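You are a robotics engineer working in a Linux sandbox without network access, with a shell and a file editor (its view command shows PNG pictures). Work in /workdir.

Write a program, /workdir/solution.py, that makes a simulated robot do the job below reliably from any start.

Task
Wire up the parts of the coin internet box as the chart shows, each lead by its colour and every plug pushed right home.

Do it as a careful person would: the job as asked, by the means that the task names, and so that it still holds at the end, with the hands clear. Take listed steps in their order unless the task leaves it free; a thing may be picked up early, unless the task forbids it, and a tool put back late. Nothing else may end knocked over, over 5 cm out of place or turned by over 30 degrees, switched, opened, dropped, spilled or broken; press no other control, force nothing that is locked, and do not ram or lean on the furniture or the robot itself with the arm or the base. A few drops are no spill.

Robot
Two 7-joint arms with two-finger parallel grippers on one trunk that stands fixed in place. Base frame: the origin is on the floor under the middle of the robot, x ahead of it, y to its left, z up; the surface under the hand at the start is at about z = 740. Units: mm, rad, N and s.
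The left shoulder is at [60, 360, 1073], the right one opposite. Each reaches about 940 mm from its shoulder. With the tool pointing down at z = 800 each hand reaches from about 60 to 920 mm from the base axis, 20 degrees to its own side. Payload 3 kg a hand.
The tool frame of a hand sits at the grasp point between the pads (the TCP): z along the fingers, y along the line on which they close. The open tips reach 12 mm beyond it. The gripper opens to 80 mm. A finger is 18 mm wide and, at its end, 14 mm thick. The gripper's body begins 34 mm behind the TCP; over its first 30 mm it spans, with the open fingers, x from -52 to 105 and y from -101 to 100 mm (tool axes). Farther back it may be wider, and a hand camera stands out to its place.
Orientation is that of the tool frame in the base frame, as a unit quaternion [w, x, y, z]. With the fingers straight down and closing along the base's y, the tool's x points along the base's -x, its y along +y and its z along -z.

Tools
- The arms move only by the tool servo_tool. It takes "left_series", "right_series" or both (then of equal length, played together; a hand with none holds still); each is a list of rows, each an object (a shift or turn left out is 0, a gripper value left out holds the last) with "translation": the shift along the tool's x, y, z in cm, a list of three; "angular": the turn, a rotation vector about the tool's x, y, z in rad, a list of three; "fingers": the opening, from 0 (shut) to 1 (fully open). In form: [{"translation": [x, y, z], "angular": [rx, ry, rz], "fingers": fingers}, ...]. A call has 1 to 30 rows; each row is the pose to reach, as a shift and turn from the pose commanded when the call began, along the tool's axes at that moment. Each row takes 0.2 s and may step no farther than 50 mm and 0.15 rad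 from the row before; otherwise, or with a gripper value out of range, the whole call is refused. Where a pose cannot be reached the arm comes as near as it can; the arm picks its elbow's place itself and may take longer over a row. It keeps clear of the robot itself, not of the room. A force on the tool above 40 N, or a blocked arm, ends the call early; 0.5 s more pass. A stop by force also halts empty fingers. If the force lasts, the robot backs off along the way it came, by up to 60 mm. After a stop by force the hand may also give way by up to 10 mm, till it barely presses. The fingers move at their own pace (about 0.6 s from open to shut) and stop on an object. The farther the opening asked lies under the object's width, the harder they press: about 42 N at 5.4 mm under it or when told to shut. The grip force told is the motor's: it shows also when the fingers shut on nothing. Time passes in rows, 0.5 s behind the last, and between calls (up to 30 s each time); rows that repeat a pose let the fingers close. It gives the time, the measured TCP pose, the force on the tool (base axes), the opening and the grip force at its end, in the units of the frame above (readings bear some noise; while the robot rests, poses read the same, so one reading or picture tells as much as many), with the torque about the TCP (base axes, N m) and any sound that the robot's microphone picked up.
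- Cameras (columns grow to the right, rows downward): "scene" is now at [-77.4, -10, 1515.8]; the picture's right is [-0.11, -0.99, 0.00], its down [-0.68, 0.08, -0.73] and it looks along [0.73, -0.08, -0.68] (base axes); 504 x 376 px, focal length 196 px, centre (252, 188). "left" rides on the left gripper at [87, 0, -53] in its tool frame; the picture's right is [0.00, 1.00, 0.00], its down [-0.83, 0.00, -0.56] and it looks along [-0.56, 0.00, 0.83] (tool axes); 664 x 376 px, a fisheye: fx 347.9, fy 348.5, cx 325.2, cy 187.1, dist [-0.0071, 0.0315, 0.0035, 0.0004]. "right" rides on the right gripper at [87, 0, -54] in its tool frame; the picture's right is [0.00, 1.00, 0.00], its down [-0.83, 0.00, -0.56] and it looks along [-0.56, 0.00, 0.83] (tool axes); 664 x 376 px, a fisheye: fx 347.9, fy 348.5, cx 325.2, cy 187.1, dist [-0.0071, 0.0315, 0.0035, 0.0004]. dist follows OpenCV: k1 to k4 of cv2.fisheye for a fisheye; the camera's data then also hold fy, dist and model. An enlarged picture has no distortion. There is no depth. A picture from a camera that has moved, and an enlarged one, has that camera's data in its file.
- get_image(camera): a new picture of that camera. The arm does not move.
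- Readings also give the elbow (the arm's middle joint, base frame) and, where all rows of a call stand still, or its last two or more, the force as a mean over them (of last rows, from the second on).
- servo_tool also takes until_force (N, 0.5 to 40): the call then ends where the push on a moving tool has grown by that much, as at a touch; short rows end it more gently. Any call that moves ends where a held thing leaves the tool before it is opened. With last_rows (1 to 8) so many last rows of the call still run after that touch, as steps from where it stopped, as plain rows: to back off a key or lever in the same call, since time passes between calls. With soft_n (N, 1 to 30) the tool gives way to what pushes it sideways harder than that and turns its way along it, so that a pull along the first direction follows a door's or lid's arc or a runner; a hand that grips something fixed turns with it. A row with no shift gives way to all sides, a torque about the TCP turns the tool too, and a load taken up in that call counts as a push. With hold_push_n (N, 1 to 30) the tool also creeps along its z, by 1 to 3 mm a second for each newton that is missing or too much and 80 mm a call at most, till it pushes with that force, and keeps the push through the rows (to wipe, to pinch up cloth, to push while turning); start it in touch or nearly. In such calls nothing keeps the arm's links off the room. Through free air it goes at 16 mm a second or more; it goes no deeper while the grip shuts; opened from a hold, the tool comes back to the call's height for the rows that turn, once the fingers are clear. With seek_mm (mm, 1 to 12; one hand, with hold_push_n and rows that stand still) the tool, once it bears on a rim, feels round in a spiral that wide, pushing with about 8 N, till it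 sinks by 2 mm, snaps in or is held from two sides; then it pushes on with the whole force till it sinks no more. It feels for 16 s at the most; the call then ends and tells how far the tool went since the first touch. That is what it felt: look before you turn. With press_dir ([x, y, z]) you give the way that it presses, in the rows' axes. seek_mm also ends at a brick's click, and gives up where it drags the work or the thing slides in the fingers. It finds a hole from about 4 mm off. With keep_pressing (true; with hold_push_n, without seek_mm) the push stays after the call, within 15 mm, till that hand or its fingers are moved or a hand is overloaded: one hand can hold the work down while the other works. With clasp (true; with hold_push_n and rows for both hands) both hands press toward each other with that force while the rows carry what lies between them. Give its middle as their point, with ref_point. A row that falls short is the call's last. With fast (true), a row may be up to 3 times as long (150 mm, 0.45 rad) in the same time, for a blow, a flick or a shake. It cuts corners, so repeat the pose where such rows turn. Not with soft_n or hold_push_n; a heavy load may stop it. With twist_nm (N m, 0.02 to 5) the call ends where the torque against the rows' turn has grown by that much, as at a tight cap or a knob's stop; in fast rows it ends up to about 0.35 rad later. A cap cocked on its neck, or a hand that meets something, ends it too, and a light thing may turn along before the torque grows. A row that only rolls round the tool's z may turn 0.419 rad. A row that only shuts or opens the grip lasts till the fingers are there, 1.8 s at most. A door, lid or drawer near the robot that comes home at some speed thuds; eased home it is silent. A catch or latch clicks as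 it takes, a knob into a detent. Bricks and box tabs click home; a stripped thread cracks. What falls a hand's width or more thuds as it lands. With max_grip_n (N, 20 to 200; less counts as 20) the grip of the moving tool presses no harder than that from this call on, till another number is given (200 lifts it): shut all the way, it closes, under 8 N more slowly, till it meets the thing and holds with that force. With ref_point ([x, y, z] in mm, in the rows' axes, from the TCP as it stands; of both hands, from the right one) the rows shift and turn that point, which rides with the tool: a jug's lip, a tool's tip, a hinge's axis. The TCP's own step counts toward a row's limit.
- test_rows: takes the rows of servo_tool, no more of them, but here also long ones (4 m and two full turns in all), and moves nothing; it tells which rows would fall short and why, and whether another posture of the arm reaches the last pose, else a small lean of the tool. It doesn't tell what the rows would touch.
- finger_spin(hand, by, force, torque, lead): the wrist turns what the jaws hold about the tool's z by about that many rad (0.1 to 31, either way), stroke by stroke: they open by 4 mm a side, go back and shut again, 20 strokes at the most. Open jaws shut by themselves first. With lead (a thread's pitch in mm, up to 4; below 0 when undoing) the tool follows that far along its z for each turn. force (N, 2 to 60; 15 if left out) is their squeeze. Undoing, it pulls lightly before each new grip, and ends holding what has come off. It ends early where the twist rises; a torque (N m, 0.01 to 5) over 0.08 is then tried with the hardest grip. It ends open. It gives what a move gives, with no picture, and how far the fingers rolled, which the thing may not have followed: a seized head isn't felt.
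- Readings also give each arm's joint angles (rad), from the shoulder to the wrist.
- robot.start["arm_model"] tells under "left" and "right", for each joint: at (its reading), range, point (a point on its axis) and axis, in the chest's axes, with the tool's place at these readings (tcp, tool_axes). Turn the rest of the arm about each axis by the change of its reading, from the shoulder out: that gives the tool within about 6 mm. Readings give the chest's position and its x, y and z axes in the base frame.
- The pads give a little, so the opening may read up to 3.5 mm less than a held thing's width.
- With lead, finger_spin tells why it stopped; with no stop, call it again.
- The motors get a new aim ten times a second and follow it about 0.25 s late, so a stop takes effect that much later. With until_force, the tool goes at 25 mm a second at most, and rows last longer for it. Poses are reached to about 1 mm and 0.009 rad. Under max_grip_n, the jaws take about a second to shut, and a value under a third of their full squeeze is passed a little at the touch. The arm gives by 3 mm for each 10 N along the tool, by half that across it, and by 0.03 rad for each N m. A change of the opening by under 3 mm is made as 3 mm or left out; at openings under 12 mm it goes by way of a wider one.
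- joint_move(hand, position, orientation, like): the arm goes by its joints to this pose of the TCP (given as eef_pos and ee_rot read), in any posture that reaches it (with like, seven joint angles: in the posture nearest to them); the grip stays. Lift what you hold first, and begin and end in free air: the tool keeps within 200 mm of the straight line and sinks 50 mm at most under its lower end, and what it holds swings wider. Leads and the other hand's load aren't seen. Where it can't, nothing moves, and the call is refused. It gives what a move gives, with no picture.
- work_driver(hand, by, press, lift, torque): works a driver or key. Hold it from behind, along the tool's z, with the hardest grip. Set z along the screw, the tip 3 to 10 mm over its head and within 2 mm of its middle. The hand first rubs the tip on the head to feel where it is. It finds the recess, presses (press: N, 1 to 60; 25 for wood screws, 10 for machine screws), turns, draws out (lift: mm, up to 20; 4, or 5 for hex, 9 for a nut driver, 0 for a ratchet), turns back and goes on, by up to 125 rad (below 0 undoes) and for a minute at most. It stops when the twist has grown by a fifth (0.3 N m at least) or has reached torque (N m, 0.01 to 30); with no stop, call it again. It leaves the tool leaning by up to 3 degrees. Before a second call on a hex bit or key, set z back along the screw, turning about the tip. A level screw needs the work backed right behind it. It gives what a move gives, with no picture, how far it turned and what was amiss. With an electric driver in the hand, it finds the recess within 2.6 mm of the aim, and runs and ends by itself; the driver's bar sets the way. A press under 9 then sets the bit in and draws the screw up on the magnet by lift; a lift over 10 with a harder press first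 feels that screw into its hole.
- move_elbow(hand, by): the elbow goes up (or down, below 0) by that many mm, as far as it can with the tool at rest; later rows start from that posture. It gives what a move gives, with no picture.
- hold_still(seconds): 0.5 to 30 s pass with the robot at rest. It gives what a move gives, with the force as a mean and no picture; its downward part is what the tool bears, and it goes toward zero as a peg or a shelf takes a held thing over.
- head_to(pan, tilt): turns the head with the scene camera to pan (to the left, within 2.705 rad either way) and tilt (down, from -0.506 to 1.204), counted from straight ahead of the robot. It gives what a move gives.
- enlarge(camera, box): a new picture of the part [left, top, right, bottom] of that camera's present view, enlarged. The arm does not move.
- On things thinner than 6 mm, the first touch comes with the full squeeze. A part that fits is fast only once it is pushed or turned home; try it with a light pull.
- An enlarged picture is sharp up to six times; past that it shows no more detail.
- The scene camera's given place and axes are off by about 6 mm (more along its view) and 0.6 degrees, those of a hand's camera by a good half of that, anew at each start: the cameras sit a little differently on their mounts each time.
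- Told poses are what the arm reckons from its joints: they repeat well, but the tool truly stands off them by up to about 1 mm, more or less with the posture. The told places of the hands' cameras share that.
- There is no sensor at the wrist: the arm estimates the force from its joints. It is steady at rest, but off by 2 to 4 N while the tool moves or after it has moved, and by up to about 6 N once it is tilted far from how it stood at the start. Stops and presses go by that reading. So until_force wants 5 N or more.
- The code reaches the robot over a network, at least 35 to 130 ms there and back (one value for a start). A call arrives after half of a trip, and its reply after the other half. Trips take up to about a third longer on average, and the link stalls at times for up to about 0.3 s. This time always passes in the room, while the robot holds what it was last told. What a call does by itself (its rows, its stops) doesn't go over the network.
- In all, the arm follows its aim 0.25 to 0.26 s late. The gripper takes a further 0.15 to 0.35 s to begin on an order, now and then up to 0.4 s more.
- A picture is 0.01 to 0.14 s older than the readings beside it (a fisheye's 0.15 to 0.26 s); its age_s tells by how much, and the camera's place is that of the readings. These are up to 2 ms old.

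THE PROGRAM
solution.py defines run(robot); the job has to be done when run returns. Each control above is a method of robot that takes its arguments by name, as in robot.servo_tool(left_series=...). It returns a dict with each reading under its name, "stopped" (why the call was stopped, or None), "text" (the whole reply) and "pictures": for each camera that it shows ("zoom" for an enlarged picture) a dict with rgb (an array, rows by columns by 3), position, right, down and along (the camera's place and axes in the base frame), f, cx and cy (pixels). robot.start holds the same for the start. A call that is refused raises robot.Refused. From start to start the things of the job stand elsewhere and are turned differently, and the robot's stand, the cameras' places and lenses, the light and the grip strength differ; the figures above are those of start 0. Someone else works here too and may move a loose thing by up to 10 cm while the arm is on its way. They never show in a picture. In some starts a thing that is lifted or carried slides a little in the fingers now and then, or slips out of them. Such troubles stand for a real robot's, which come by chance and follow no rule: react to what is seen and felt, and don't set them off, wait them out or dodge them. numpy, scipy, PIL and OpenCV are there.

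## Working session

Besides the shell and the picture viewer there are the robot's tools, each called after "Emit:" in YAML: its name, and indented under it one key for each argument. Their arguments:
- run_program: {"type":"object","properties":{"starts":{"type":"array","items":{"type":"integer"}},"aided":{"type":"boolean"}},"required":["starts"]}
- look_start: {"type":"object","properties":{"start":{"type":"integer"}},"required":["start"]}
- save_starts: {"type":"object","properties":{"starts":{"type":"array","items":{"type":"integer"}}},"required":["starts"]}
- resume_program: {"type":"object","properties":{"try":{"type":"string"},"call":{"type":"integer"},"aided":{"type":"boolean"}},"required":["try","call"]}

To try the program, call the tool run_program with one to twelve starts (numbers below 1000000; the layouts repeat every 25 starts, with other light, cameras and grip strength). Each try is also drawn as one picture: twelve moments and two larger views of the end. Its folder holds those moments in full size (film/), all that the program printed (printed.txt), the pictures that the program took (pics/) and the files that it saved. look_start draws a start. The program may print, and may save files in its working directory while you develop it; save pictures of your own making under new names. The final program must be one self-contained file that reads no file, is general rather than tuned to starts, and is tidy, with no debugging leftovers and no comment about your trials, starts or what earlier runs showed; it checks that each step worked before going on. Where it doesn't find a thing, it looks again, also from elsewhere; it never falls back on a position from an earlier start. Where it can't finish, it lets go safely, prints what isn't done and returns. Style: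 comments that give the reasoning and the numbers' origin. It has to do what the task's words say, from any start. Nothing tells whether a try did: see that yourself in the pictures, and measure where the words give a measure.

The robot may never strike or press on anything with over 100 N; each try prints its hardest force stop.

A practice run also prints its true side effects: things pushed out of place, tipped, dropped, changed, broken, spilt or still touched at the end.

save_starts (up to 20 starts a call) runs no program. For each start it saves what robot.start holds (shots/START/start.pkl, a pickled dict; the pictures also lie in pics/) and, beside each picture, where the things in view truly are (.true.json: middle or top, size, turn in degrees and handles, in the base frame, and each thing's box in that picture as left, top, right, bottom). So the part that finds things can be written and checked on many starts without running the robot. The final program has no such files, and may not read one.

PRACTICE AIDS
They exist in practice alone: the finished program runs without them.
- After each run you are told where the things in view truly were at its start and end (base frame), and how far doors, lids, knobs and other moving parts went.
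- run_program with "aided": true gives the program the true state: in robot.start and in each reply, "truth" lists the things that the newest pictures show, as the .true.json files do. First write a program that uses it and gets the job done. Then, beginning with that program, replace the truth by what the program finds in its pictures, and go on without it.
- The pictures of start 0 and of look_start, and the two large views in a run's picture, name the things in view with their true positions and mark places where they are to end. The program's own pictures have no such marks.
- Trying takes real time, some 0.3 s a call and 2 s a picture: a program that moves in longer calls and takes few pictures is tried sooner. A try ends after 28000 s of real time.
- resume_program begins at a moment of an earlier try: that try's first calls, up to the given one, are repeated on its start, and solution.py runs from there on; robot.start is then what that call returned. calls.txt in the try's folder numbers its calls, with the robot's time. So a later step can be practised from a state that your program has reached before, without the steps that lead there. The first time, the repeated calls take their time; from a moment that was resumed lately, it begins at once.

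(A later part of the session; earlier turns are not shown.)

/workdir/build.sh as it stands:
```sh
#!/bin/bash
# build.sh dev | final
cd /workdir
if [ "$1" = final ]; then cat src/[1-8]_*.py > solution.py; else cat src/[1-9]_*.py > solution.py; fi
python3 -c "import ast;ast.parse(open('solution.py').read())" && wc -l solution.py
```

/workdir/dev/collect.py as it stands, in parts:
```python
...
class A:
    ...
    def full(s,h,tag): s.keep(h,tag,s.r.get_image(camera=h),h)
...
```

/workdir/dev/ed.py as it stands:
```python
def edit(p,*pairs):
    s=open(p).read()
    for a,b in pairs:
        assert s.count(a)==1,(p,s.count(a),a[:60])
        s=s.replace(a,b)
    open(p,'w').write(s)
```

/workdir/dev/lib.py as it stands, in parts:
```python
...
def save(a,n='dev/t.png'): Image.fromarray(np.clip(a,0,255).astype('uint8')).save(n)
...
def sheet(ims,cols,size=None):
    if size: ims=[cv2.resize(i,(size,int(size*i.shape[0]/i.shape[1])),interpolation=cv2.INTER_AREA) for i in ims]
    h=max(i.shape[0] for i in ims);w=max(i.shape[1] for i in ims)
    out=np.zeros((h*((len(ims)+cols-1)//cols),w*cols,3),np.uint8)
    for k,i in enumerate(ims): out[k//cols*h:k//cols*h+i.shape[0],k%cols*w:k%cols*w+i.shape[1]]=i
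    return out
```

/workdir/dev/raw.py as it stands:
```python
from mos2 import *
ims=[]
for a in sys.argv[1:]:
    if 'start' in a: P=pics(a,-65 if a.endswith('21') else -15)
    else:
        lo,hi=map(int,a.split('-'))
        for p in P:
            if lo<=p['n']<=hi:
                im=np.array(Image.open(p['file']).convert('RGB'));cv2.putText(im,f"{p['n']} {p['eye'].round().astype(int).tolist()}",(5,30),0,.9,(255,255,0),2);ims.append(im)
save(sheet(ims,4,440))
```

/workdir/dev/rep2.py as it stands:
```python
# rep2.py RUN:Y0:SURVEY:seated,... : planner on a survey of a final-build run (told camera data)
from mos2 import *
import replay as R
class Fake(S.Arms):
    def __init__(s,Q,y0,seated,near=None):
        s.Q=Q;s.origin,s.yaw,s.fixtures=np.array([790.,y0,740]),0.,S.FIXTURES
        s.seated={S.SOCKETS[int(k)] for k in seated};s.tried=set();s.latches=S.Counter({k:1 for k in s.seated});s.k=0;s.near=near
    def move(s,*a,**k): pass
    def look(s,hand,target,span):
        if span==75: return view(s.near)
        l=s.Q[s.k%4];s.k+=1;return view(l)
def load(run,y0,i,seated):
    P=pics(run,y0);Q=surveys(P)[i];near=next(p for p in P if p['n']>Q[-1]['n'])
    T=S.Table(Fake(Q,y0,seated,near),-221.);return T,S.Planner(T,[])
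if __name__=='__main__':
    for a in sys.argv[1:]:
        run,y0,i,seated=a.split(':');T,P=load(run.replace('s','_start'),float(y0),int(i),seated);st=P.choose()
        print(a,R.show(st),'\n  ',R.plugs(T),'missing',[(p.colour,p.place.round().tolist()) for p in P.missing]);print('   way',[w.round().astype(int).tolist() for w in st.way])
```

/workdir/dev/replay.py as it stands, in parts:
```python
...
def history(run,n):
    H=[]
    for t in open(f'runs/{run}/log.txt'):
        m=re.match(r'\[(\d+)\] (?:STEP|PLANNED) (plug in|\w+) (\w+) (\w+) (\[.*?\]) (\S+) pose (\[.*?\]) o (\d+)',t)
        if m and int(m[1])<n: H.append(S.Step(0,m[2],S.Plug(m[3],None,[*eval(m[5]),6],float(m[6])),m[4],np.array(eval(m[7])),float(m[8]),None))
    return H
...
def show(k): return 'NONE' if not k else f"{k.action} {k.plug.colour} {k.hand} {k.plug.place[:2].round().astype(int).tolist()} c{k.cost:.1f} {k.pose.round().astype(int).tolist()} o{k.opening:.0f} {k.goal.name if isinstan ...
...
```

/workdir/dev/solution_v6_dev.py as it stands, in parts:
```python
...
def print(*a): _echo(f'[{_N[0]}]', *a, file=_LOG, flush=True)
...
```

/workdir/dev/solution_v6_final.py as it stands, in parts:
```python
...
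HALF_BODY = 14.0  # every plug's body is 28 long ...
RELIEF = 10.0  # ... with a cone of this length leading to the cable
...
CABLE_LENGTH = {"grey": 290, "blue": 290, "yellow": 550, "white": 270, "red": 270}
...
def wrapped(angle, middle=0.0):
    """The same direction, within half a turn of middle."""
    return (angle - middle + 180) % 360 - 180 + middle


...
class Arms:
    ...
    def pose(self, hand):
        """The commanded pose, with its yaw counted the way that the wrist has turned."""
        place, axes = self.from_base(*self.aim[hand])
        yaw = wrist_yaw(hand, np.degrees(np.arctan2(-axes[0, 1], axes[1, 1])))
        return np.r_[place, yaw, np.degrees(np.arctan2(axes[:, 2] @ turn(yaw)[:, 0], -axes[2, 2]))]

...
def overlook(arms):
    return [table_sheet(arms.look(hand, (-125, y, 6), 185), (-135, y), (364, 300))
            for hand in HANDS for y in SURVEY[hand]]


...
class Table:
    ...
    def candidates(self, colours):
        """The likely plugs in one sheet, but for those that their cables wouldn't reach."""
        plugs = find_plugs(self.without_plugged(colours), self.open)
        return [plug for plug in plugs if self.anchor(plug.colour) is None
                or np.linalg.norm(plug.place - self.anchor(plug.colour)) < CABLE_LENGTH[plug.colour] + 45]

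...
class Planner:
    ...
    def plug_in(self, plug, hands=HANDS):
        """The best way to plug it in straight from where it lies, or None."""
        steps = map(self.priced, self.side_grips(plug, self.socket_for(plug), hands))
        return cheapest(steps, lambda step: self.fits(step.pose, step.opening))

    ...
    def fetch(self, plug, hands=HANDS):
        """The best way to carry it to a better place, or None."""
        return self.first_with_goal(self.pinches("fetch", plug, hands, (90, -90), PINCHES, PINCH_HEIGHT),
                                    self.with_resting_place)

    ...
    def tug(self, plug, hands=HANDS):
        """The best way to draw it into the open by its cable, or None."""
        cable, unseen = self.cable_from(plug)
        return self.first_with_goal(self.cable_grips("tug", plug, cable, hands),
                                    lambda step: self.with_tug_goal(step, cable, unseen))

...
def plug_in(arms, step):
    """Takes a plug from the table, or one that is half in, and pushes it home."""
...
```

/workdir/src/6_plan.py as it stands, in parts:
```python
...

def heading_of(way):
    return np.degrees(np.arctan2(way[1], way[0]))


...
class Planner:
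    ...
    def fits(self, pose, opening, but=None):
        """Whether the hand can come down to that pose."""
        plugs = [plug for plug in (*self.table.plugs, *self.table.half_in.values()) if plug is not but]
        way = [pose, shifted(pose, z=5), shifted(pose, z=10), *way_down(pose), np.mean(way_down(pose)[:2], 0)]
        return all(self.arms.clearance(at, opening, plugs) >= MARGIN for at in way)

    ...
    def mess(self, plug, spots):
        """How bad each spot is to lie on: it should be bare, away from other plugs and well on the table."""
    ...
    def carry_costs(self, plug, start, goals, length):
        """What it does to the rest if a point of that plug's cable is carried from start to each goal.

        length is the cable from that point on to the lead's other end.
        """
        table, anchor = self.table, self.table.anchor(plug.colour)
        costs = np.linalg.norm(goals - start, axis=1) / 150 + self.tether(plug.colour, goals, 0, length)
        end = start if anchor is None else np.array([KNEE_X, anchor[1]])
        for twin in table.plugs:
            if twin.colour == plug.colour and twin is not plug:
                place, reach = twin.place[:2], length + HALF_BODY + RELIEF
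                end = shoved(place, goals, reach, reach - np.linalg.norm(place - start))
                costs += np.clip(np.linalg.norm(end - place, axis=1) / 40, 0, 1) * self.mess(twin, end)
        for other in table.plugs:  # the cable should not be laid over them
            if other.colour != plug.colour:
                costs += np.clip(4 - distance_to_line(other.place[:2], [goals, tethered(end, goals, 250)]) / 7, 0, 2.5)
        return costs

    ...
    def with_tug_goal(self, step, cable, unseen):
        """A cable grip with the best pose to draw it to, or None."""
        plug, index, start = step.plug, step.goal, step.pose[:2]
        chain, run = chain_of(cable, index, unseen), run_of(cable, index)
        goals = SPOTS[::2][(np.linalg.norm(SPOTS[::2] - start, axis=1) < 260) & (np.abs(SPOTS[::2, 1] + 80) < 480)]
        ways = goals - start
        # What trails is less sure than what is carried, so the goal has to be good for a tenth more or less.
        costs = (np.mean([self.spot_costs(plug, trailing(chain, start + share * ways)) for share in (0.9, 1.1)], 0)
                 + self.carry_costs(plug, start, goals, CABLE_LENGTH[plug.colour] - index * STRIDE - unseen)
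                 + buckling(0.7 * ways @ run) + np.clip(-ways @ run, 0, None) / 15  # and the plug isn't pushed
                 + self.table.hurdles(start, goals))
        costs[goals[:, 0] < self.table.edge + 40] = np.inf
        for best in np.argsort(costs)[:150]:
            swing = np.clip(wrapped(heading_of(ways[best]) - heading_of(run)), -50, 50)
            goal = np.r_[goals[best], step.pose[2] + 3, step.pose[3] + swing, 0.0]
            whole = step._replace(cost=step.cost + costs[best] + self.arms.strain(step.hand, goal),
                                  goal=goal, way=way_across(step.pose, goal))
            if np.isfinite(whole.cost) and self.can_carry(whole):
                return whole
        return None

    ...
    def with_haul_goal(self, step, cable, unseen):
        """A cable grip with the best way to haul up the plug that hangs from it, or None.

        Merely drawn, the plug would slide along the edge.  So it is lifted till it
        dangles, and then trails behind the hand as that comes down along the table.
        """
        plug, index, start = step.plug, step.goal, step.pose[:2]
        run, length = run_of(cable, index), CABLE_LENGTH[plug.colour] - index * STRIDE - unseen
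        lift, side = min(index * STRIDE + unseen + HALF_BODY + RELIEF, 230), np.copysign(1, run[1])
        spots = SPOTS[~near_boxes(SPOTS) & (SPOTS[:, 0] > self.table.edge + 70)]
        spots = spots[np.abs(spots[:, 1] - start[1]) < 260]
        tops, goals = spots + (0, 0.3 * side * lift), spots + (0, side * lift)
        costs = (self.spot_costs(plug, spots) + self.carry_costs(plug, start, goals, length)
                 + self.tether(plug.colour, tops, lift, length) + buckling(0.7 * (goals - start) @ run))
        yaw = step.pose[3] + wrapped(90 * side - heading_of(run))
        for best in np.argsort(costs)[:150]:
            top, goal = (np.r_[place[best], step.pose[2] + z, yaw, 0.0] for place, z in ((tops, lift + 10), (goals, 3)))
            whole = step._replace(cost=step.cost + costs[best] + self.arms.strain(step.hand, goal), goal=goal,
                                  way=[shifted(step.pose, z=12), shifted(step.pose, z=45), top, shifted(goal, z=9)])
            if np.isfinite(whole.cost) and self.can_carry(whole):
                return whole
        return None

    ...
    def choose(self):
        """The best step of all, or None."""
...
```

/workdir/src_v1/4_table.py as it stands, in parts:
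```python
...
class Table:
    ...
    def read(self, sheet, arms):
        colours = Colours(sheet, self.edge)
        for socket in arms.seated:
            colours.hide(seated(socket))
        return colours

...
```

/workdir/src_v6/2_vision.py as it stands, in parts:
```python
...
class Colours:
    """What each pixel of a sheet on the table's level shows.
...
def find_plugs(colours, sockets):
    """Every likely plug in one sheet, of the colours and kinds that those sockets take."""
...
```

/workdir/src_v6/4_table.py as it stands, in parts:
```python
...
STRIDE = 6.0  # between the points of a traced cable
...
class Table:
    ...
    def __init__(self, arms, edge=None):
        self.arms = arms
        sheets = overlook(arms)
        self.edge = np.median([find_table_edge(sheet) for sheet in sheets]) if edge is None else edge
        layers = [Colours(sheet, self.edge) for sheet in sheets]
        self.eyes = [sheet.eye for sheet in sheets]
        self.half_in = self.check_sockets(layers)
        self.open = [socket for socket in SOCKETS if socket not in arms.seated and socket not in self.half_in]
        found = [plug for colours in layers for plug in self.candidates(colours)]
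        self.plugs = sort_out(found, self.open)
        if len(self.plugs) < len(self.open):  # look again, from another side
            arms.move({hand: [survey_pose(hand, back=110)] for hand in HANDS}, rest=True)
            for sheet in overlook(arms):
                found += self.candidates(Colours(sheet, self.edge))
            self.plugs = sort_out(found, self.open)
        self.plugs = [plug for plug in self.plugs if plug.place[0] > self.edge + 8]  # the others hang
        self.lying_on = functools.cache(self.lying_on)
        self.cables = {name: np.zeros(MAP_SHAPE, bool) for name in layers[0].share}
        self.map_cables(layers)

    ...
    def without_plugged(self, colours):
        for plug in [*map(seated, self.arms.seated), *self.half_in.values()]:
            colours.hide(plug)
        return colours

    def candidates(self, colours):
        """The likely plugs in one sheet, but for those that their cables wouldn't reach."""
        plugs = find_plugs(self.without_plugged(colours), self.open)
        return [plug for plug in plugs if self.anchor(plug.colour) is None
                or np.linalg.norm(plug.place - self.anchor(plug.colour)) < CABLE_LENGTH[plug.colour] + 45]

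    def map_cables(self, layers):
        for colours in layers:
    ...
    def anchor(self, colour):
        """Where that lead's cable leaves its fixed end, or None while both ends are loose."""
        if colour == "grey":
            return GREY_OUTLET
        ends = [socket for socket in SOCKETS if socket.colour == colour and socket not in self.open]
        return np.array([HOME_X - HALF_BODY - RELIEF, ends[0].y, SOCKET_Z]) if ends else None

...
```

```bash
cd /workdir; cat > dev/x.py <<'E'
from rep2 import *
T,P=load('022_start221',-65.,17,'1345678')
for p in T.plugs:
    print(R.show(P.tug(p)),'|',R.show(P.fetch(p)),'|',R.show(P.plug_in(p)))
T,P=load('022_start223',-15.,13,'012457')
a=T.arms;a.k=0
sh=S.overlook(a)[3];c=S.Colours(sh,-221.)
for p in S.find_plugs(c,T.open): print(p.colour,p.place.round(),round(p.heading),round(p.match,2))
save(np.hstack([sh.rgb,sh.seen[...,None]*np.full(3,255)]))
E
python3 dev/x.py; sed -n '/^class Sheet/,/^def find_socket/p;/^class Colours/,$p' src/2_vision.py | head -230
```

```text
tug blue left [-121, 316] c4.1 [-120, 274, 13, -86, 0] o24 [-152, 252, 16, -136, 0] | fetch blue left [-121, 316] c0.2 [-121, 316, 23, 5, 25] o64 [-144, 300, 23, -22, 25] | plug in blue left [-121, 316] c1.6 [-120, 306, 18, 95, 31] o31 ANTENNA LAN
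tug blue left [-16, -4] c6.6 [-119, 267, 13, -78, 0] o24 [-176, 300, 16, -30, 0] | fetch blue right [-16, -4] c0.6 [-19, -5, 24, 183, -33] o64 [-155, -1, 24, 195, -33] | NONE
yellow [-104. -606.    6.] -56 0.83
red [  -6. -354.    6.] 0 0.69
class Sheet:
    """A view redrawn to scale on a plane, step mm to the pixel.

    The plane runs through centre; columns grow along across and rows along up.
    """

    def __init__(self, view, centre, across, up, size, step):
        self.view, self.eye, self.step = view, view.eye, step
        self.basis = np.array([across, up], float)
        self.normal = np.cross(across, up)
        half = np.round(np.array(size) / 2 / step).astype(int)
        self.origin = centre - half * step @ self.basis
        grid = np.stack(np.meshgrid(np.arange(2 * half[0] + 1), np.arange(2 * half[1] + 1)), -1)
        self.points = self.origin + grid * step @ self.basis
        source = view.pixels(self.points).astype(np.float32)
        rgb = np.asarray(view.picture["rgb"], np.float32)
        self.seen = ((source >= 0) & (source <= np.array(rgb.shape[1::-1]) - 1)).all(-1)
        self.rgb = cv2.remap(rgb, source, None, cv2.INTER_LINEAR, borderMode=cv2.BORDER_REPLICATE)

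    def pixels(self, points):
        """Where points on or off the plane show in this sheet."""
        rays = points - self.eye
        reach = (self.origin - self.eye) @ self.normal / (rays @ self.normal)
        return (self.eye + rays * reach[..., None] - self.origin) @ self.basis.T / self.step

    def best_place(self, image, pattern):
        """The point where a pattern of weights (odd-sized) answers most, and its answer."""
        answers = cv2.matchTemplate(image.astype(np.float32), pattern.astype(np.float32), cv2.TM_CCORR)
        _, answer, _, (column, row) = cv2.minMaxLoc(answers)
        point = row + pattern.shape[0] // 2, column + pattern.shape[1] // 2
        return self.points[point], answer if self.seen[point] else 0.0


def find_finger_mark(view, side):
    """The direction, in camera axes, of one finger's mark (view in tool axes), or None."""
    # The window allows for a camera that sits 10 mm off.
    sheet = Sheet(view, FINGER_MARK * (1, side, 1), (0, side, 0), (0, 0, 1), (32, 42), 0.1)
    along, out = np.mgrid[-100:101, -45:46] * 0.1
    backing = (out > 0) & (out < 4) & (along < 0)
    pad = (out < 0) & (out > -4) & (along < 0)
    beyond = (out > 0) & (out < 4) & (along > 0) & (along < 4)
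    pattern = 2 * backing / backing.sum() - pad / pad.sum() - beyond / beyond.sum()
    point, answer = sheet.best_place(np.log(sheet.rgb.min(2) + 15), pattern)
    # White against black and wood answers with about 2.
    return view.in_camera(point) if answer > 1.2 else None


def find_timer(view):
    """The foot of the timer's face as (x, y, yaw) in the view's frame, or None.

    The timer is the one big teal thing.  Drawn on the level of the board, the near
    edge of its patch is the foot of its face, but for two blurred pixels (4.5 mm).
    """
    centre = np.array([view.eye[0] + 270, view.eye[1], BOARD_Z])
    sheet = Sheet(view, centre, (0, 1, 0), (1, 0, 0), (1000, 500), 2.0)
    red, green, blue = np.moveaxis(sheet.rgb, 2, 0)
    teal = (blue > 1.3 * red + 3) & (blue > 0.95 * green) & sheet.seen
    teal = cv2.morphologyEx(teal.astype(np.uint8), cv2.MORPH_OPEN, np.ones((3, 3)))  # rubs out the blue cable
    count, patches, stats, _ = cv2.connectedComponentsWithStats(teal)
    if count < 2:
        return None
    patch = patches == 1 + np.argmax(stats[1:, cv2.CC_STAT_AREA])
    columns = np.flatnonzero(patch.any(0))
    edge = sheet.points[patch.argmax(0)[columns], columns, :2]
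    best = edge[:0]
    for a, b in zip(edge[::4], edge[40::4]):  # the longest straight stretch of that edge
        on_line = edge[np.abs((edge - a) @ ((b - a)[::-1] * (1, -1))) < 3 * np.linalg.norm(b - a)]
        best = max(best, on_line, key=len)
    if len(best) < 60 or abs(np.ptp(best[:, 1]) - TIMER_WIDTH) > 20:
        return None
    slope, offset = np.polyfit(best[:, 1], best[:, 0], 1)
    y = (best[0, 1] + best[-1, 1]) / 2
    return slope * y + offset - 4.5, y, -np.degrees(np.arctan(slope))


def find_socket(view, socket, within):
class Colours:
    """What each pixel of a sheet on the table's level shows.

    Colours are taken as log ratios to the wood around them, which takes out
    the light, the shadows and the camera's colour cast.  The thresholds lie
    about halfway between the wood and each lead.  share[name] runs from 0 to 1;
    "pale" stands for white and grey alike.
    """

    def __init__(self, sheet, edge):
        self.sheet = sheet
        x = sheet.points[..., 0]
        self.table = sheet.seen & (x < BOARD_X - 2) & (x > edge + 2)
        wood = np.where(self.table[..., None], sheet.rgb, np.median(sheet.rgb[self.table], 0))
        coarse = cv2.resize(wood, None, fx=sheet.step / 3, fy=sheet.step / 3, interpolation=cv2.INTER_AREA)
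        wood = cv2.resize(cv2.medianBlur(coarse.astype(np.uint8), 27), x.shape[::-1]).astype(np.float32)
        ratio = np.log(cv2.GaussianBlur(sheet.rgb, (0, 0), 0.7) + 8) - np.log(wood + 8)
        self.light = ratio.mean(2)
        reddish, yellowish = ratio[..., 0] - ratio[..., 1], ratio[..., 1] - ratio[..., 2]
        self.cool = -0.62 * reddish - 0.78 * yellowish

        def over(value, threshold):
            return np.clip((value - threshold) / 0.16 + 0.5, 0, 1)

        self.valid = sheet.seen & (x < 2)  # farther on, the boxes hide the table
        blue = over(self.cool - 0.5 * self.light, 0.55)
        self.neutral = over(self.cool, 0.2) * (1 - blue) * (x > edge + 2)  # the floor is neutral too
        self.share = {
            "blue": blue * self.valid,
            "red": over(reddish - 0.3 * yellowish, 0.3) * self.valid,
            "yellow": over(yellowish - reddish + 0.3 * self.light, 0.28) * (self.light > -0.35) * self.valid,
            "pale": self.neutral * over(self.light, -0.35) * self.valid,
        }
        self.filled = np.clip(sum(self.share.values()), 0, 1)

    def hide(self, plug):
        """Takes a plug that is already in its socket out of the picture."""
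        parts = [part * 1.15 for part in plug_shape(plug.kind)]
        covered = silhouette(self.sheet, parts, plug.place, turn(plug.heading), self.valid.shape) > 0
        self.valid &= ~covered
        for share in (self.filled, *self.share.values()):
            share[covered] = 0


def tint(colour):
    return "pale" if colour in ("white", "grey") else colour


def plug_shape(kind):
    """Corners of a plug's tip, its body (with rounded edges), its cone and the start of its cable."""
    signs = np.array(list(itertools.product((-1, 1), repeat=3)))
    half = np.array([HALF_BODY, kind.width / 2, kind.height / 2])
    body = np.vstack([signs * (half - 0.9 * (1 - axis)) for axis in np.eye(3)])
    tip = signs * (kind.tip / 2, kind.tip_width / 2, kind.tip_height / 2) + (HALF_BODY + kind.tip / 2, 0, 0)
    ring = np.array([(0, np.cos(a), np.sin(a)) for a in np.arange(8) * np.pi / 4])
    cone = np.vstack([4 * ring - (HALF_BODY, 0, 0), 2.5 * ring - (HALF_BODY + RELIEF, 0, 0)])
    stub = np.vstack([CABLE / 2 * ring - (HALF_BODY + RELIEF + length, 0, 0) for length in (0, 8)])
    return tip, body, cone, stub


def silhouette(sheet, parts, place, axes, shape, corner=(0, 0)):
    """A plug drawn into a window of a sheet: 1 for its tip, 2 for the rest."""
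    drawing = np.zeros(shape, np.uint8)
    for part, value in zip(parts, (1, 2, 2, 2)):
        outline = (sheet.pixels(part @ axes.T + place) - corner) * 16
        cv2.fillConvexPoly(drawing, cv2.convexHull(outline.astype(np.int32)), value, shift=4)
    return drawing


def climb(score, start, steps, rounds):
    """The nearest top of score, by steps along each axis that halve every round."""
    best, top = np.array(start, float), score(start)
    for moves in (np.diag(steps) / 2 ** n for n in range(rounds)):
        for _ in range(12):
            before = top
            for move in (*moves, *-moves):
                value = score(best + move)
                if value > top:
                    best, top = best + move, value
            if top == before:
                break
    return best, top


def fit_plug(colours, colour, kind, place, headings):
    """The plug near place whose silhouette covers the most of its colour and the least wood.

    Its match is 1 for a perfect cover.  Other leads count neither way, so a
    cable that lies across the plug doesn't pull the fit aside.
    """
    sheet, parts = colours.sheet, plug_shape(kind)
    middle, reach = sheet.pixels(np.array(place, float)).astype(int), int(45 / sheet.step)
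    corner, far = np.maximum(middle - reach, 0), middle + reach
    window = np.s_[corner[1]:far[1], corner[0]:far[0]]
    own, filled, valid = colours.share[tint(colour)][window], colours.filled[window], colours.valid[window]
    for_body = (own - (1 - filled)) * valid
    # A tip is metal: pale or dark, but never a lead's colour.
    metal = np.maximum(colours.neutral[window], np.clip(-colours.light[window] * 3 - 1, 0, 1) * (1 - filled))
    for_tip = 1.5 * (metal - 0.5) * valid

    def draw(pose, parts=parts[:3], shape=own.shape, corner=corner):
        return silhouette(sheet, parts, (pose[0], pose[1], place[2]), turn(pose[2]), shape, corner)

    def score(pose, parts=parts[:3]):
        drawing = draw(pose, parts)
        return for_body[drawing == 2].sum() + for_tip[drawing == 1].sum()

    first = max(([*place[:2], heading] for heading in headings), key=score)
    starts = [first] if len(headings) == 1 else [first, np.add(first, (0, 0, 180))]
    # The cable bends, so it only helps to tell the plug's back from its front.
    pose, top = max((climb(score, start, (2, 2, 8), 4) for start in starts), key=lambda found: score(found[0], parts))
    body = draw(pose) == 2
    whole = (draw(pose, shape=(2 * reach, 2 * reach), corner=middle - reach) == 2).sum()  # also what the sheet cuts off
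    plug = Plug(colour, kind, (pose[0], pose[1], place[2]), wrapped(pose[2]), top / whole)
    if body.any():
        plug.light = np.percentile(colours.light[window][body], 65)
        plug.covered = (filled - own)[body].mean()
    return plug


def find_gap(view, socket):
    """How far before the box's face the top of a plug in that socket ends."""
    kind = socket.kind
    sheet = Sheet(view, np.array([-7.0, socket.y, SOCKET_Z + kind.height / 2]), (0, 1, 0), (1, 0, 0),
                  (kind.width - 4, 26), 0.25)
    colour = np.log(sheet.rgb.mean(1) + 10)
    off = np.linalg.norm(colour - np.median(colour[:16], 0), axis=1)
    return -sheet.points[np.argmax(off > min(0.5 * off.max(), 0.8)), 0, 0] - 1.2  # its edges are rounded


def find_in_socket(colours, socket):
    """How far a plug stands out of that socket, or None if there is none."""
    sheet, parts = colours.sheet, plug_shape(socket.kind)[:3]
    own, top = colours.share[tint(socket.colour)], parts[1][parts[1][:, 2] > 0]
    worth = (own - (1 - colours.filled)) * colours.valid
    fits, covers = [], []
    for gap, aside in itertools.product(np.arange(-2, socket.kind.tip, 0.5), (-1.5, 0, 1.5)):
        place = seated(socket, gap).place + (0, aside, 0)
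        fits.append((worth[silhouette(sheet, parts, place, np.eye(3), own.shape) == 2].sum(), gap))
        face = (silhouette(sheet, [top], place, np.eye(3), own.shape) > 0) & colours.valid
        covers.append(own[face].sum() / max(face.sum(), 1))
    # Only the top face is sure to show its colour; the sides lie in the shade.
    if max(covers) < 0.6:
        return None
    # The outline's back is blurred by the cone, and the front may be crossed by a cable.
    return min(max(fits)[1], find_gap(sheet.view, socket))


def find_plugs(colours, sockets):
    """Every likely plug in one sheet, of the colours and kinds that those sockets take."""
    found, step = [], colours.sheet.step
    for colour, kind in {(socket.colour, socket.kind) for socket in sockets}:
        # A body fills a 10 mm square, which a cable or two can't; 20 mm centre it.
        share = colours.share[tint(colour)].astype(np.float32)
```

```bash
cd /workdir; sed -n '/^def find_plugs/,$p' src/2_vision.py | tail -n +5;  sed -n '175,200p' src/3_arms.py
```

```text
        # A body fills a 10 mm square, which a cable or two can't; 20 mm centre it.
        share = colours.share[tint(colour)].astype(np.float32)
        thick = cv2.blur(share, (int(10 / step),) * 2) > 0.68
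        mass = cv2.GaussianBlur(share, (0, 0), 6 / step) * thick
        tops = thick & (mass == cv2.dilate(mass, np.ones((int(16 / step),) * 2)))
        for point in colours.sheet.points[tops][np.argsort(-mass[tops])][:6]:
            found.append(fit_plug(colours, colour, kind, (*point[:2], kind.height / 2), range(0, 360, 15)))
    return found


def sort_out(found, sockets):
    """The best set of plugs for those sockets, with no two in one place."""
    def worth(plug):
        # White is about 0.75 lighter than the wood (log ratio) and grey 0.55.
        lean = {"white": 1, "grey": -1}.get(plug.colour, 0)
        return plug.match + lean * np.clip(plug.light - 0.64, -0.1, 0.1)

    def distinct(plugs):
        return all(np.linalg.norm(a.place - b.place) > 11 for a, b in itertools.combinations(plugs, 2))

    plugs = []
    for shade in {tint(socket.colour) for socket in sockets}:
        choices = [[None] + [plug for plug in found if (plug.colour, plug.kind) == (socket.colour, socket.kind)
                             and plug.match > 0.5]
                   for socket in sockets if tint(socket.colour) == shade]
        sets = ([plug for plug in choice if plug] for choice in itertools.product(*choices))
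        plugs += max(filter(distinct, sets), key=lambda chosen: sum(map(worth, chosen)))
    return plugs


        lens = self.robot.start["pictures"][hand]
        height, width = lens["rgb"].shape[:2]
        sideways = np.hypot(*ray[:2]) + 1e-9
        middle = (lens["cx"], lens["cy"]) + lens["f"] * np.arctan2(sideways, ray[2]) * ray[:2] / sideways
        half = max(lens["f"] * span / np.linalg.norm(ray), width / 12)  # sharp up to six times
        half = np.minimum(half, (width / 2, height / 2))
        middle = np.clip(middle, half, (width, height) - half)
        box = [int(round(value)) for value in (*(middle - half), *(middle + half))]
        return self.robot.enlarge(camera=hand, box=box)["pictures"]["zoom"]

    def look(self, hand, target, span):
        eye, axes = camera_pose(*self.tool(hand), self.mount[hand])
        return View(self.picture(hand, axes @ (np.asarray(target, float) - eye), span), eye, axes)


def camera_at(place, pitch):
    return pose_with(CAMERA_PLACE, place, 0.0, pitch)


def camera_facing(target, distance, pitch, above=0.0):
    """The pose that shows target that many degrees above the picture's middle."""
    ray = np.cos(np.radians(above)) * CAMERA_AXES[2] - np.sin(np.radians(above)) * CAMERA_AXES[1]
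    return pose_with(CAMERA_PLACE + distance * ray, target, 0.0, pitch)


# --------------------------------------------------------------- calibration
```

```bash
cd /workdir; cat > dev/x.py <<'E'
from rep2 import *
T,P=load('022_start223',-15.,13,'012457')
a=T.arms;a.k=0;ims=[]
for sh in S.overlook(a):
    c=S.Colours(sh,-221.)
    for p in T.candidates(c): print(p.colour,p.place.round(),round(p.heading),round(p.match,2))
    ims+=[sh.rgb[::-1,::-1],(c.share['yellow'][...,None]*np.full(3,255))[::-1,::-1]]
save(sheet([i.astype('uint8') for i in ims[4:]],4,450))
E
python3 dev/x.py
```

```text
yellow [-236.  481.    6.] 42 0.78
yellow [-255.  480.    6.] 0 0.89
yellow [-128.  -78.    6.] 64 0.89
yellow [-125.  -76.    6.] 65 0.91
red [-120. -222.    6.] 28 0.97
yellow [-104. -606.    6.] -56 0.83
```

View /workdir/dev/t.png

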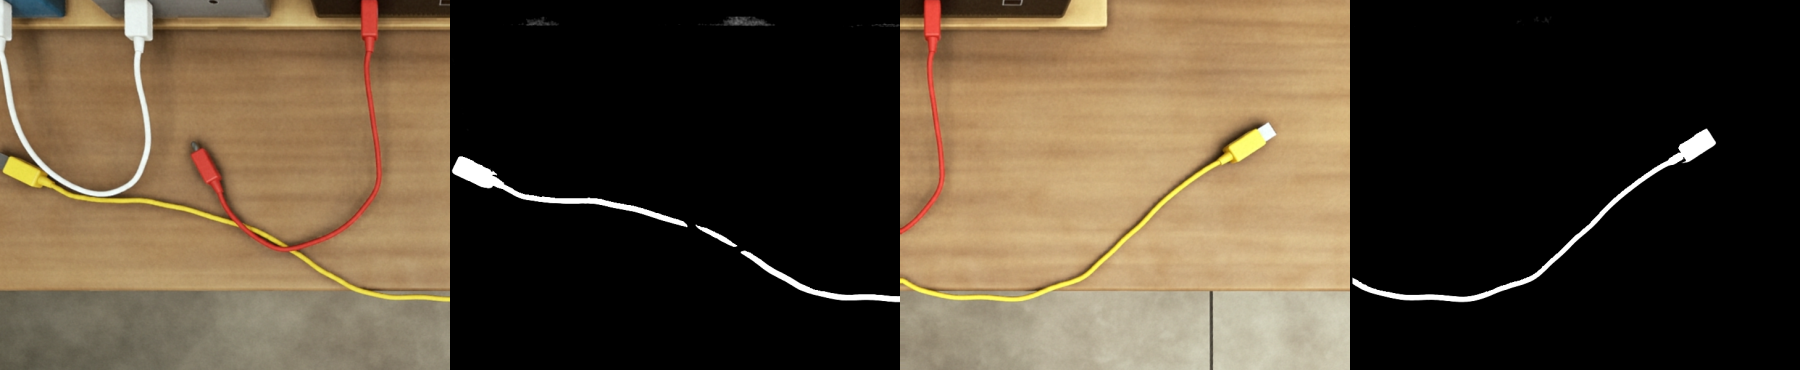

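```bash
cd /workdir; python3 dev/raw.py 022_start221 190-258 360-378 022_start223 262-296
```

```text
(no output)
```

View /workdir/dev/t.png

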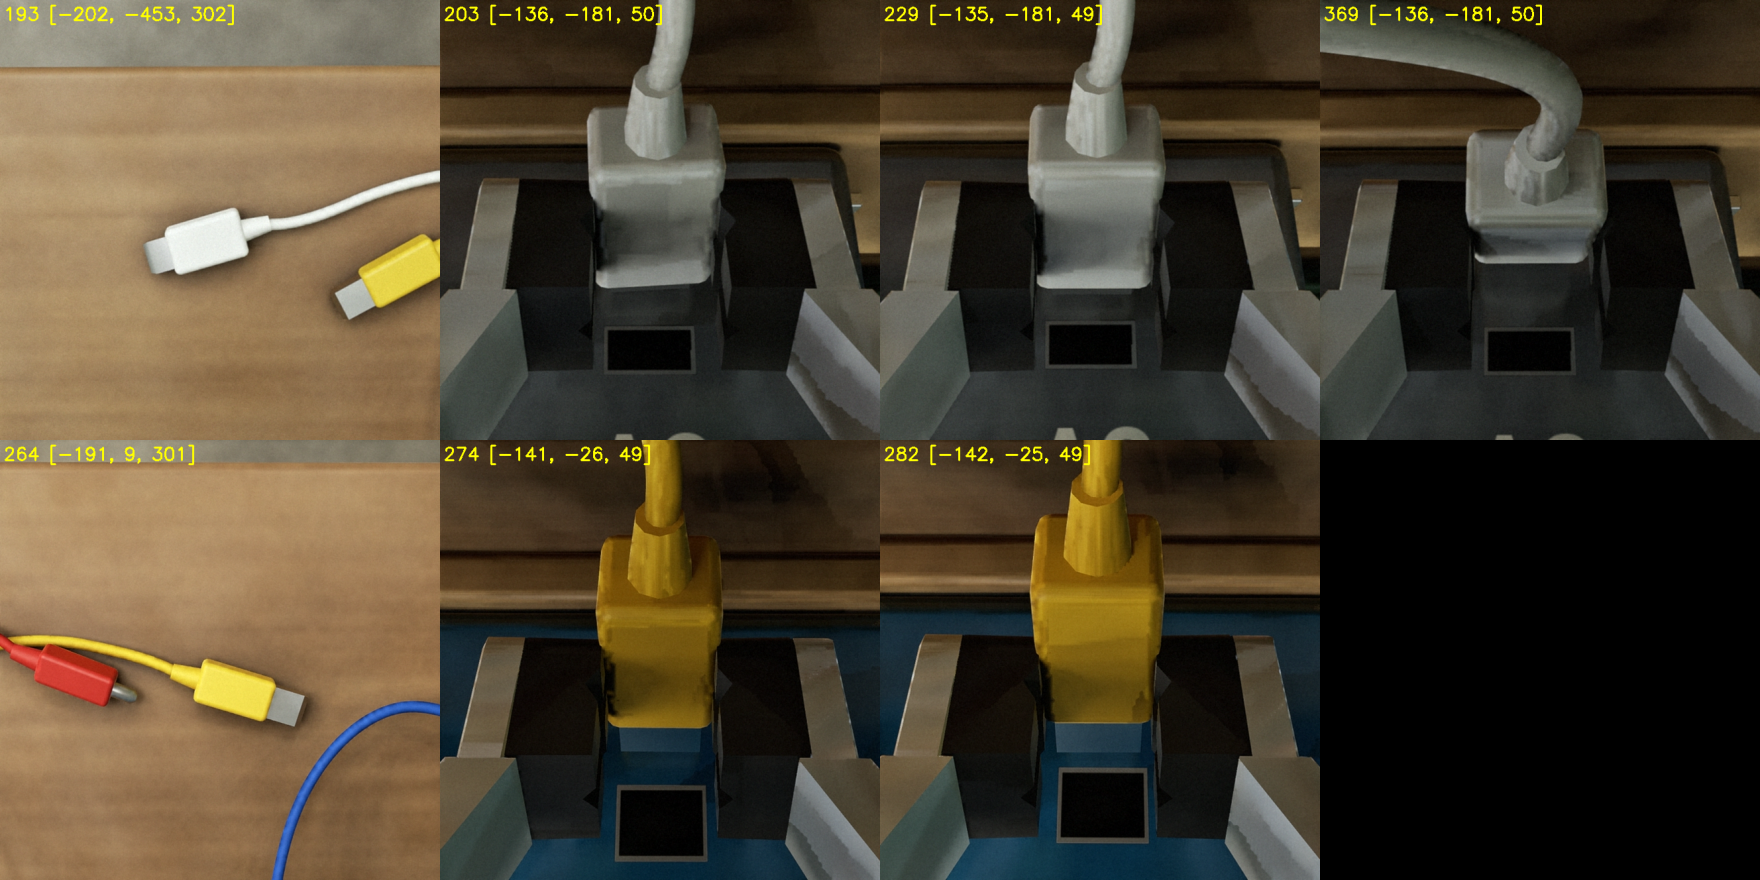

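```bash
cd /workdir; cat > dev/x.py <<'E'
from ed import edit
edit('src/4_table.py',
('''        self.plugs = [plug for plug in self.plugs if plug.place[0] > self.edge + 8]  # the others hang
''',''),
('''        """The likely plugs in one sheet, but for those that their cables wouldn't reach."""
        plugs = find_plugs(self.without_plugged(colours), self.open)
''','''        """The likely plugs in one sheet, but for those that their cables wouldn't reach.

        What shows beyond the table's edge is a plug that hangs, or only a patch of the room.
        """
        plugs = [plug for plug in find_plugs(self.without_plugged(colours), self.open) if plug.place[0] > self.edge + 8]
'''))
edit('src/6_plan.py',
('''                costs += np.clip(np.linalg.norm(end - place, axis=1) / 40, 0, 1) * self.mess(twin, end)
''','''                # Shoved along the board, it may end right against it, where no grip fits.
                jammed = (place[0] > -60) & ((end - place) @ (place - start) > 0)
                costs += np.clip(np.linalg.norm(end - place, axis=1) / 40, 0, 1) * (self.mess(twin, end) + 4 * jammed)
'''),
('''def heading_of(way):
    return np.degrees(np.arctan2(way[1], way[0]))
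''','''def heading_of(way):
    return np.degrees(np.arctan2(way[..., 1], way[..., 0]))
'''),
('''        ways = goals - start
''','''        ways, length = goals - start, CABLE_LENGTH[plug.colour] - index * STRIDE - unseen
        swings = np.clip(wrapped(heading_of(ways) - heading_of(run)), -50, 50)  # the jaws turn toward the pull
'''),
('''self.carry_costs(plug, start, goals, CABLE_LENGTH[plug.colour] - index * STRIDE - unseen)
''','''self.carry_costs(plug, start, goals, length)
'''),
('''        costs[goals[:, 0] < self.table.edge + 40] = np.inf
        for best in np.argsort(costs)[:150]:
            swing = np.clip(wrapped(heading_of(ways[best]) - heading_of(run)), -50, 50)
            goal = np.r_[goals[best], step.pose[2] + 3, step.pose[3] + swing, 0.0]
''','''        # The next 100 of cable stand stiffly ahead of the jaws.  If a loose plug goes
        # over the edge that way, it takes the whole lead with it once that is let go.
        ahead = min(length + 2 * HALF_BODY + RELIEF, 100) * (self.table.anchor(plug.colour) is None)
        outward = np.clip(-ahead * np.cos(np.radians(heading_of(run) + swings)), 0, None)
        costs[goals[:, 0] - outward < self.table.edge + 40] = np.inf
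        for best in np.argsort(costs)[:150]:
            goal = np.r_[goals[best], step.pose[2] + 3, step.pose[3] + swings[best], 0.0]
'''))
E
python3 dev/x.py; cat > dev/x.py <<'E'
from rep2 import *
T,P=load('022_start221',-65.,17,'1345678')
for p in T.plugs: print(R.show(P.tug(p)))
T,P=load('022_start223',-15.,13,'012457');print(R.plugs(T),R.show(P.choose()))
T,P=load('022_start221',-65.,1,'');st=P.choose();print(R.show(st))
T,P=load('022_start221',-65.,2,'');P.history.append(st._replace(plug=[p for p in T.plugs if p.colour=='blue' and p.place[1]<100][0]));print(R.show(P.choose()))
E
python3 dev/x.py; cat dev/t_all.py | head -30
```

```text
tug blue left [-121, 316] c8.7 [-118, 262, 13, -76, 0] o24 [-128, 228, 16, -106, 0]
tug blue left [-16, -4] c7.5 [-119, 267, 13, -78, 0] o24 [-120, 348, 16, -90, 0]
r(-120,-222|28|1.0) y(-104,-606|-56|0.8) y(-125,-76|65|0.9) plug in red right [-120, -222] c0.0 [-124, -224, 17, 28, 25] o28 POWER UNIT 12V
fetch blue right [-36, 62] c-7.9 [-36, 62, 23, 7, 25] o64 [-168, -228, 23, 22, 25]
fetch grey left [-95, 12] c-3.2 [-95, 13, 23, -7, 25] o64 [-120, 36, 23, 22, 25]
from replay import *
import traceback
for run in sys.argv[1:]:
    run=run.replace('s','_start');T=open(f'runs/{run}/log.txt').read().split('\n');out=[]
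    for i,t in enumerate(T):
        m=re.match(r'\[(\d+)\] TABLE',t)
        if m and int(m[1])<330:
            old=[x for x in T[i+1:i+8] if 'STEP' in x or 'PLANNED' in x]
            try: Tb,P=load(run,int(m[1]));st=P.choose()
            except Exception: print(m[1],traceback.format_exc()[-400:]);continue
            o=old[0].split() if old else ['']*5
            new=f"{st.action[:4]}-{st.plug.colour[0]}" if st else 'None'
            o=(o[2][:4]+'-'+(o[4] if o[2]=='plug' else o[3])[:1])
            out.append(f"{m[1]}:{new}"+(f"({st.cost:.0f})" if st and st.cost>3 else '')+('' if o==new else f"[was {o}]"))
    print(run,*out)
```

```bash
cd /workdir; for r in 020s164 020s165 020s166 020s168 020s158 020s160 020s161 020s163 020s167 020s169 020s173 020s184 019s174 019s155 019s171; do python3 dev/t_all.py $r > /tmp/ta_$r.txt 2>&1 & done; wait; for f in /tmp/ta_0*.txt; do echo $(cut -d' ' -f1 $f) $(grep -o '[0-9]*:[a-zA-Z]*-[a-z]\(([0-9]*)\)\?\[was [a-z-]*\]\|Traceback.*\|[A-Za-z]*Error.*' $f | tr '\n' ' '); done; nproc
```

```text
Still running in the background as job /tmp/bash_jobs.1000/9a1c178f893c (pid 10854).
```

```bash
cat /tmp/bash_jobs.1000/9a1c178f893c/rc 2>/dev/null; cat /tmp/bash_jobs.1000/9a1c178f893c/stdout; nproc; ps aux | grep -c t_all; ls -la /tmp/ta_0*.txt | head -20
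```

```text
2
3
-rw-r--r-- 1 agent agent   0 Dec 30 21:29 /tmp/ta_019s155.txt
-rw-r--r-- 1 agent agent 172 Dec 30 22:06 /tmp/ta_019s171.txt
-rw-r--r-- 1 agent agent   0 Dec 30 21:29 /tmp/ta_019s174.txt
-rw-r--r-- 1 agent agent   0 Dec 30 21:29 /tmp/ta_020s158.txt
-rw-r--r-- 1 agent agent 168 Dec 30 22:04 /tmp/ta_020s160.txt
-rw-r--r-- 1 agent agent   0 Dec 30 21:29 /tmp/ta_020s161.txt
-rw-r--r-- 1 agent agent 175 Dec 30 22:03 /tmp/ta_020s163.txt
-rw-r--r-- 1 agent agent 176 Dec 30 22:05 /tmp/ta_020s164.txt
-rw-r--r-- 1 agent agent 172 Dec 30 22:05 /tmp/ta_020s165.txt
-rw-r--r-- 1 agent agent 183 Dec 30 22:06 /tmp/ta_020s166.txt
-rw-r--r-- 1 agent agent 162 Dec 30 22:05 /tmp/ta_020s167.txt
-rw-r--r-- 1 agent agent 178 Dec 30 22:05 /tmp/ta_020s168.txt
-rw-r--r-- 1 agent agent 165 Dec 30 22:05 /tmp/ta_020s169.txt
-rw-r--r-- 1 agent agent 161 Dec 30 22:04 /tmp/ta_020s173.txt
-rw-r--r-- 1 agent agent   0 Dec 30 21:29 /tmp/ta_020s184.txt
```

```bash
cd /workdir; for i in $(seq 50); do [ -f /tmp/bash_jobs.1000/9a1c178f893c/rc ] && break; sleep 10; done; cat /tmp/bash_jobs.1000/9a1c178f893c/stdout; uptime
```

```text
019_start155 93:fetc-y[was fetc-g] 113:fetc-w[was plug-r] 139:fetc-w[was plug-r] 164:fetc-y[was fetc-w] 182:fetc-y[was fetc-w] 202:fetc-y[was plug-y]
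019_start171


020_start160

020_start163 158:plug-y[was fetc-y]
020_start164
020_start165
020_start166 21:fetc-w[was fetc-r]
020_start167
020_start168
020_start169
020_start173

2
 22:07:04 up 18:45,  0 users,  load average: 4.23, 11.07, 12.88
```

```bash
cd /workdir; ./build.sh dev; python3 -c "import ast;ast.parse(open('solution.py').read())"; awk 'length>120' src/[1-7]*.py
```

```text
1997 solution.py
```

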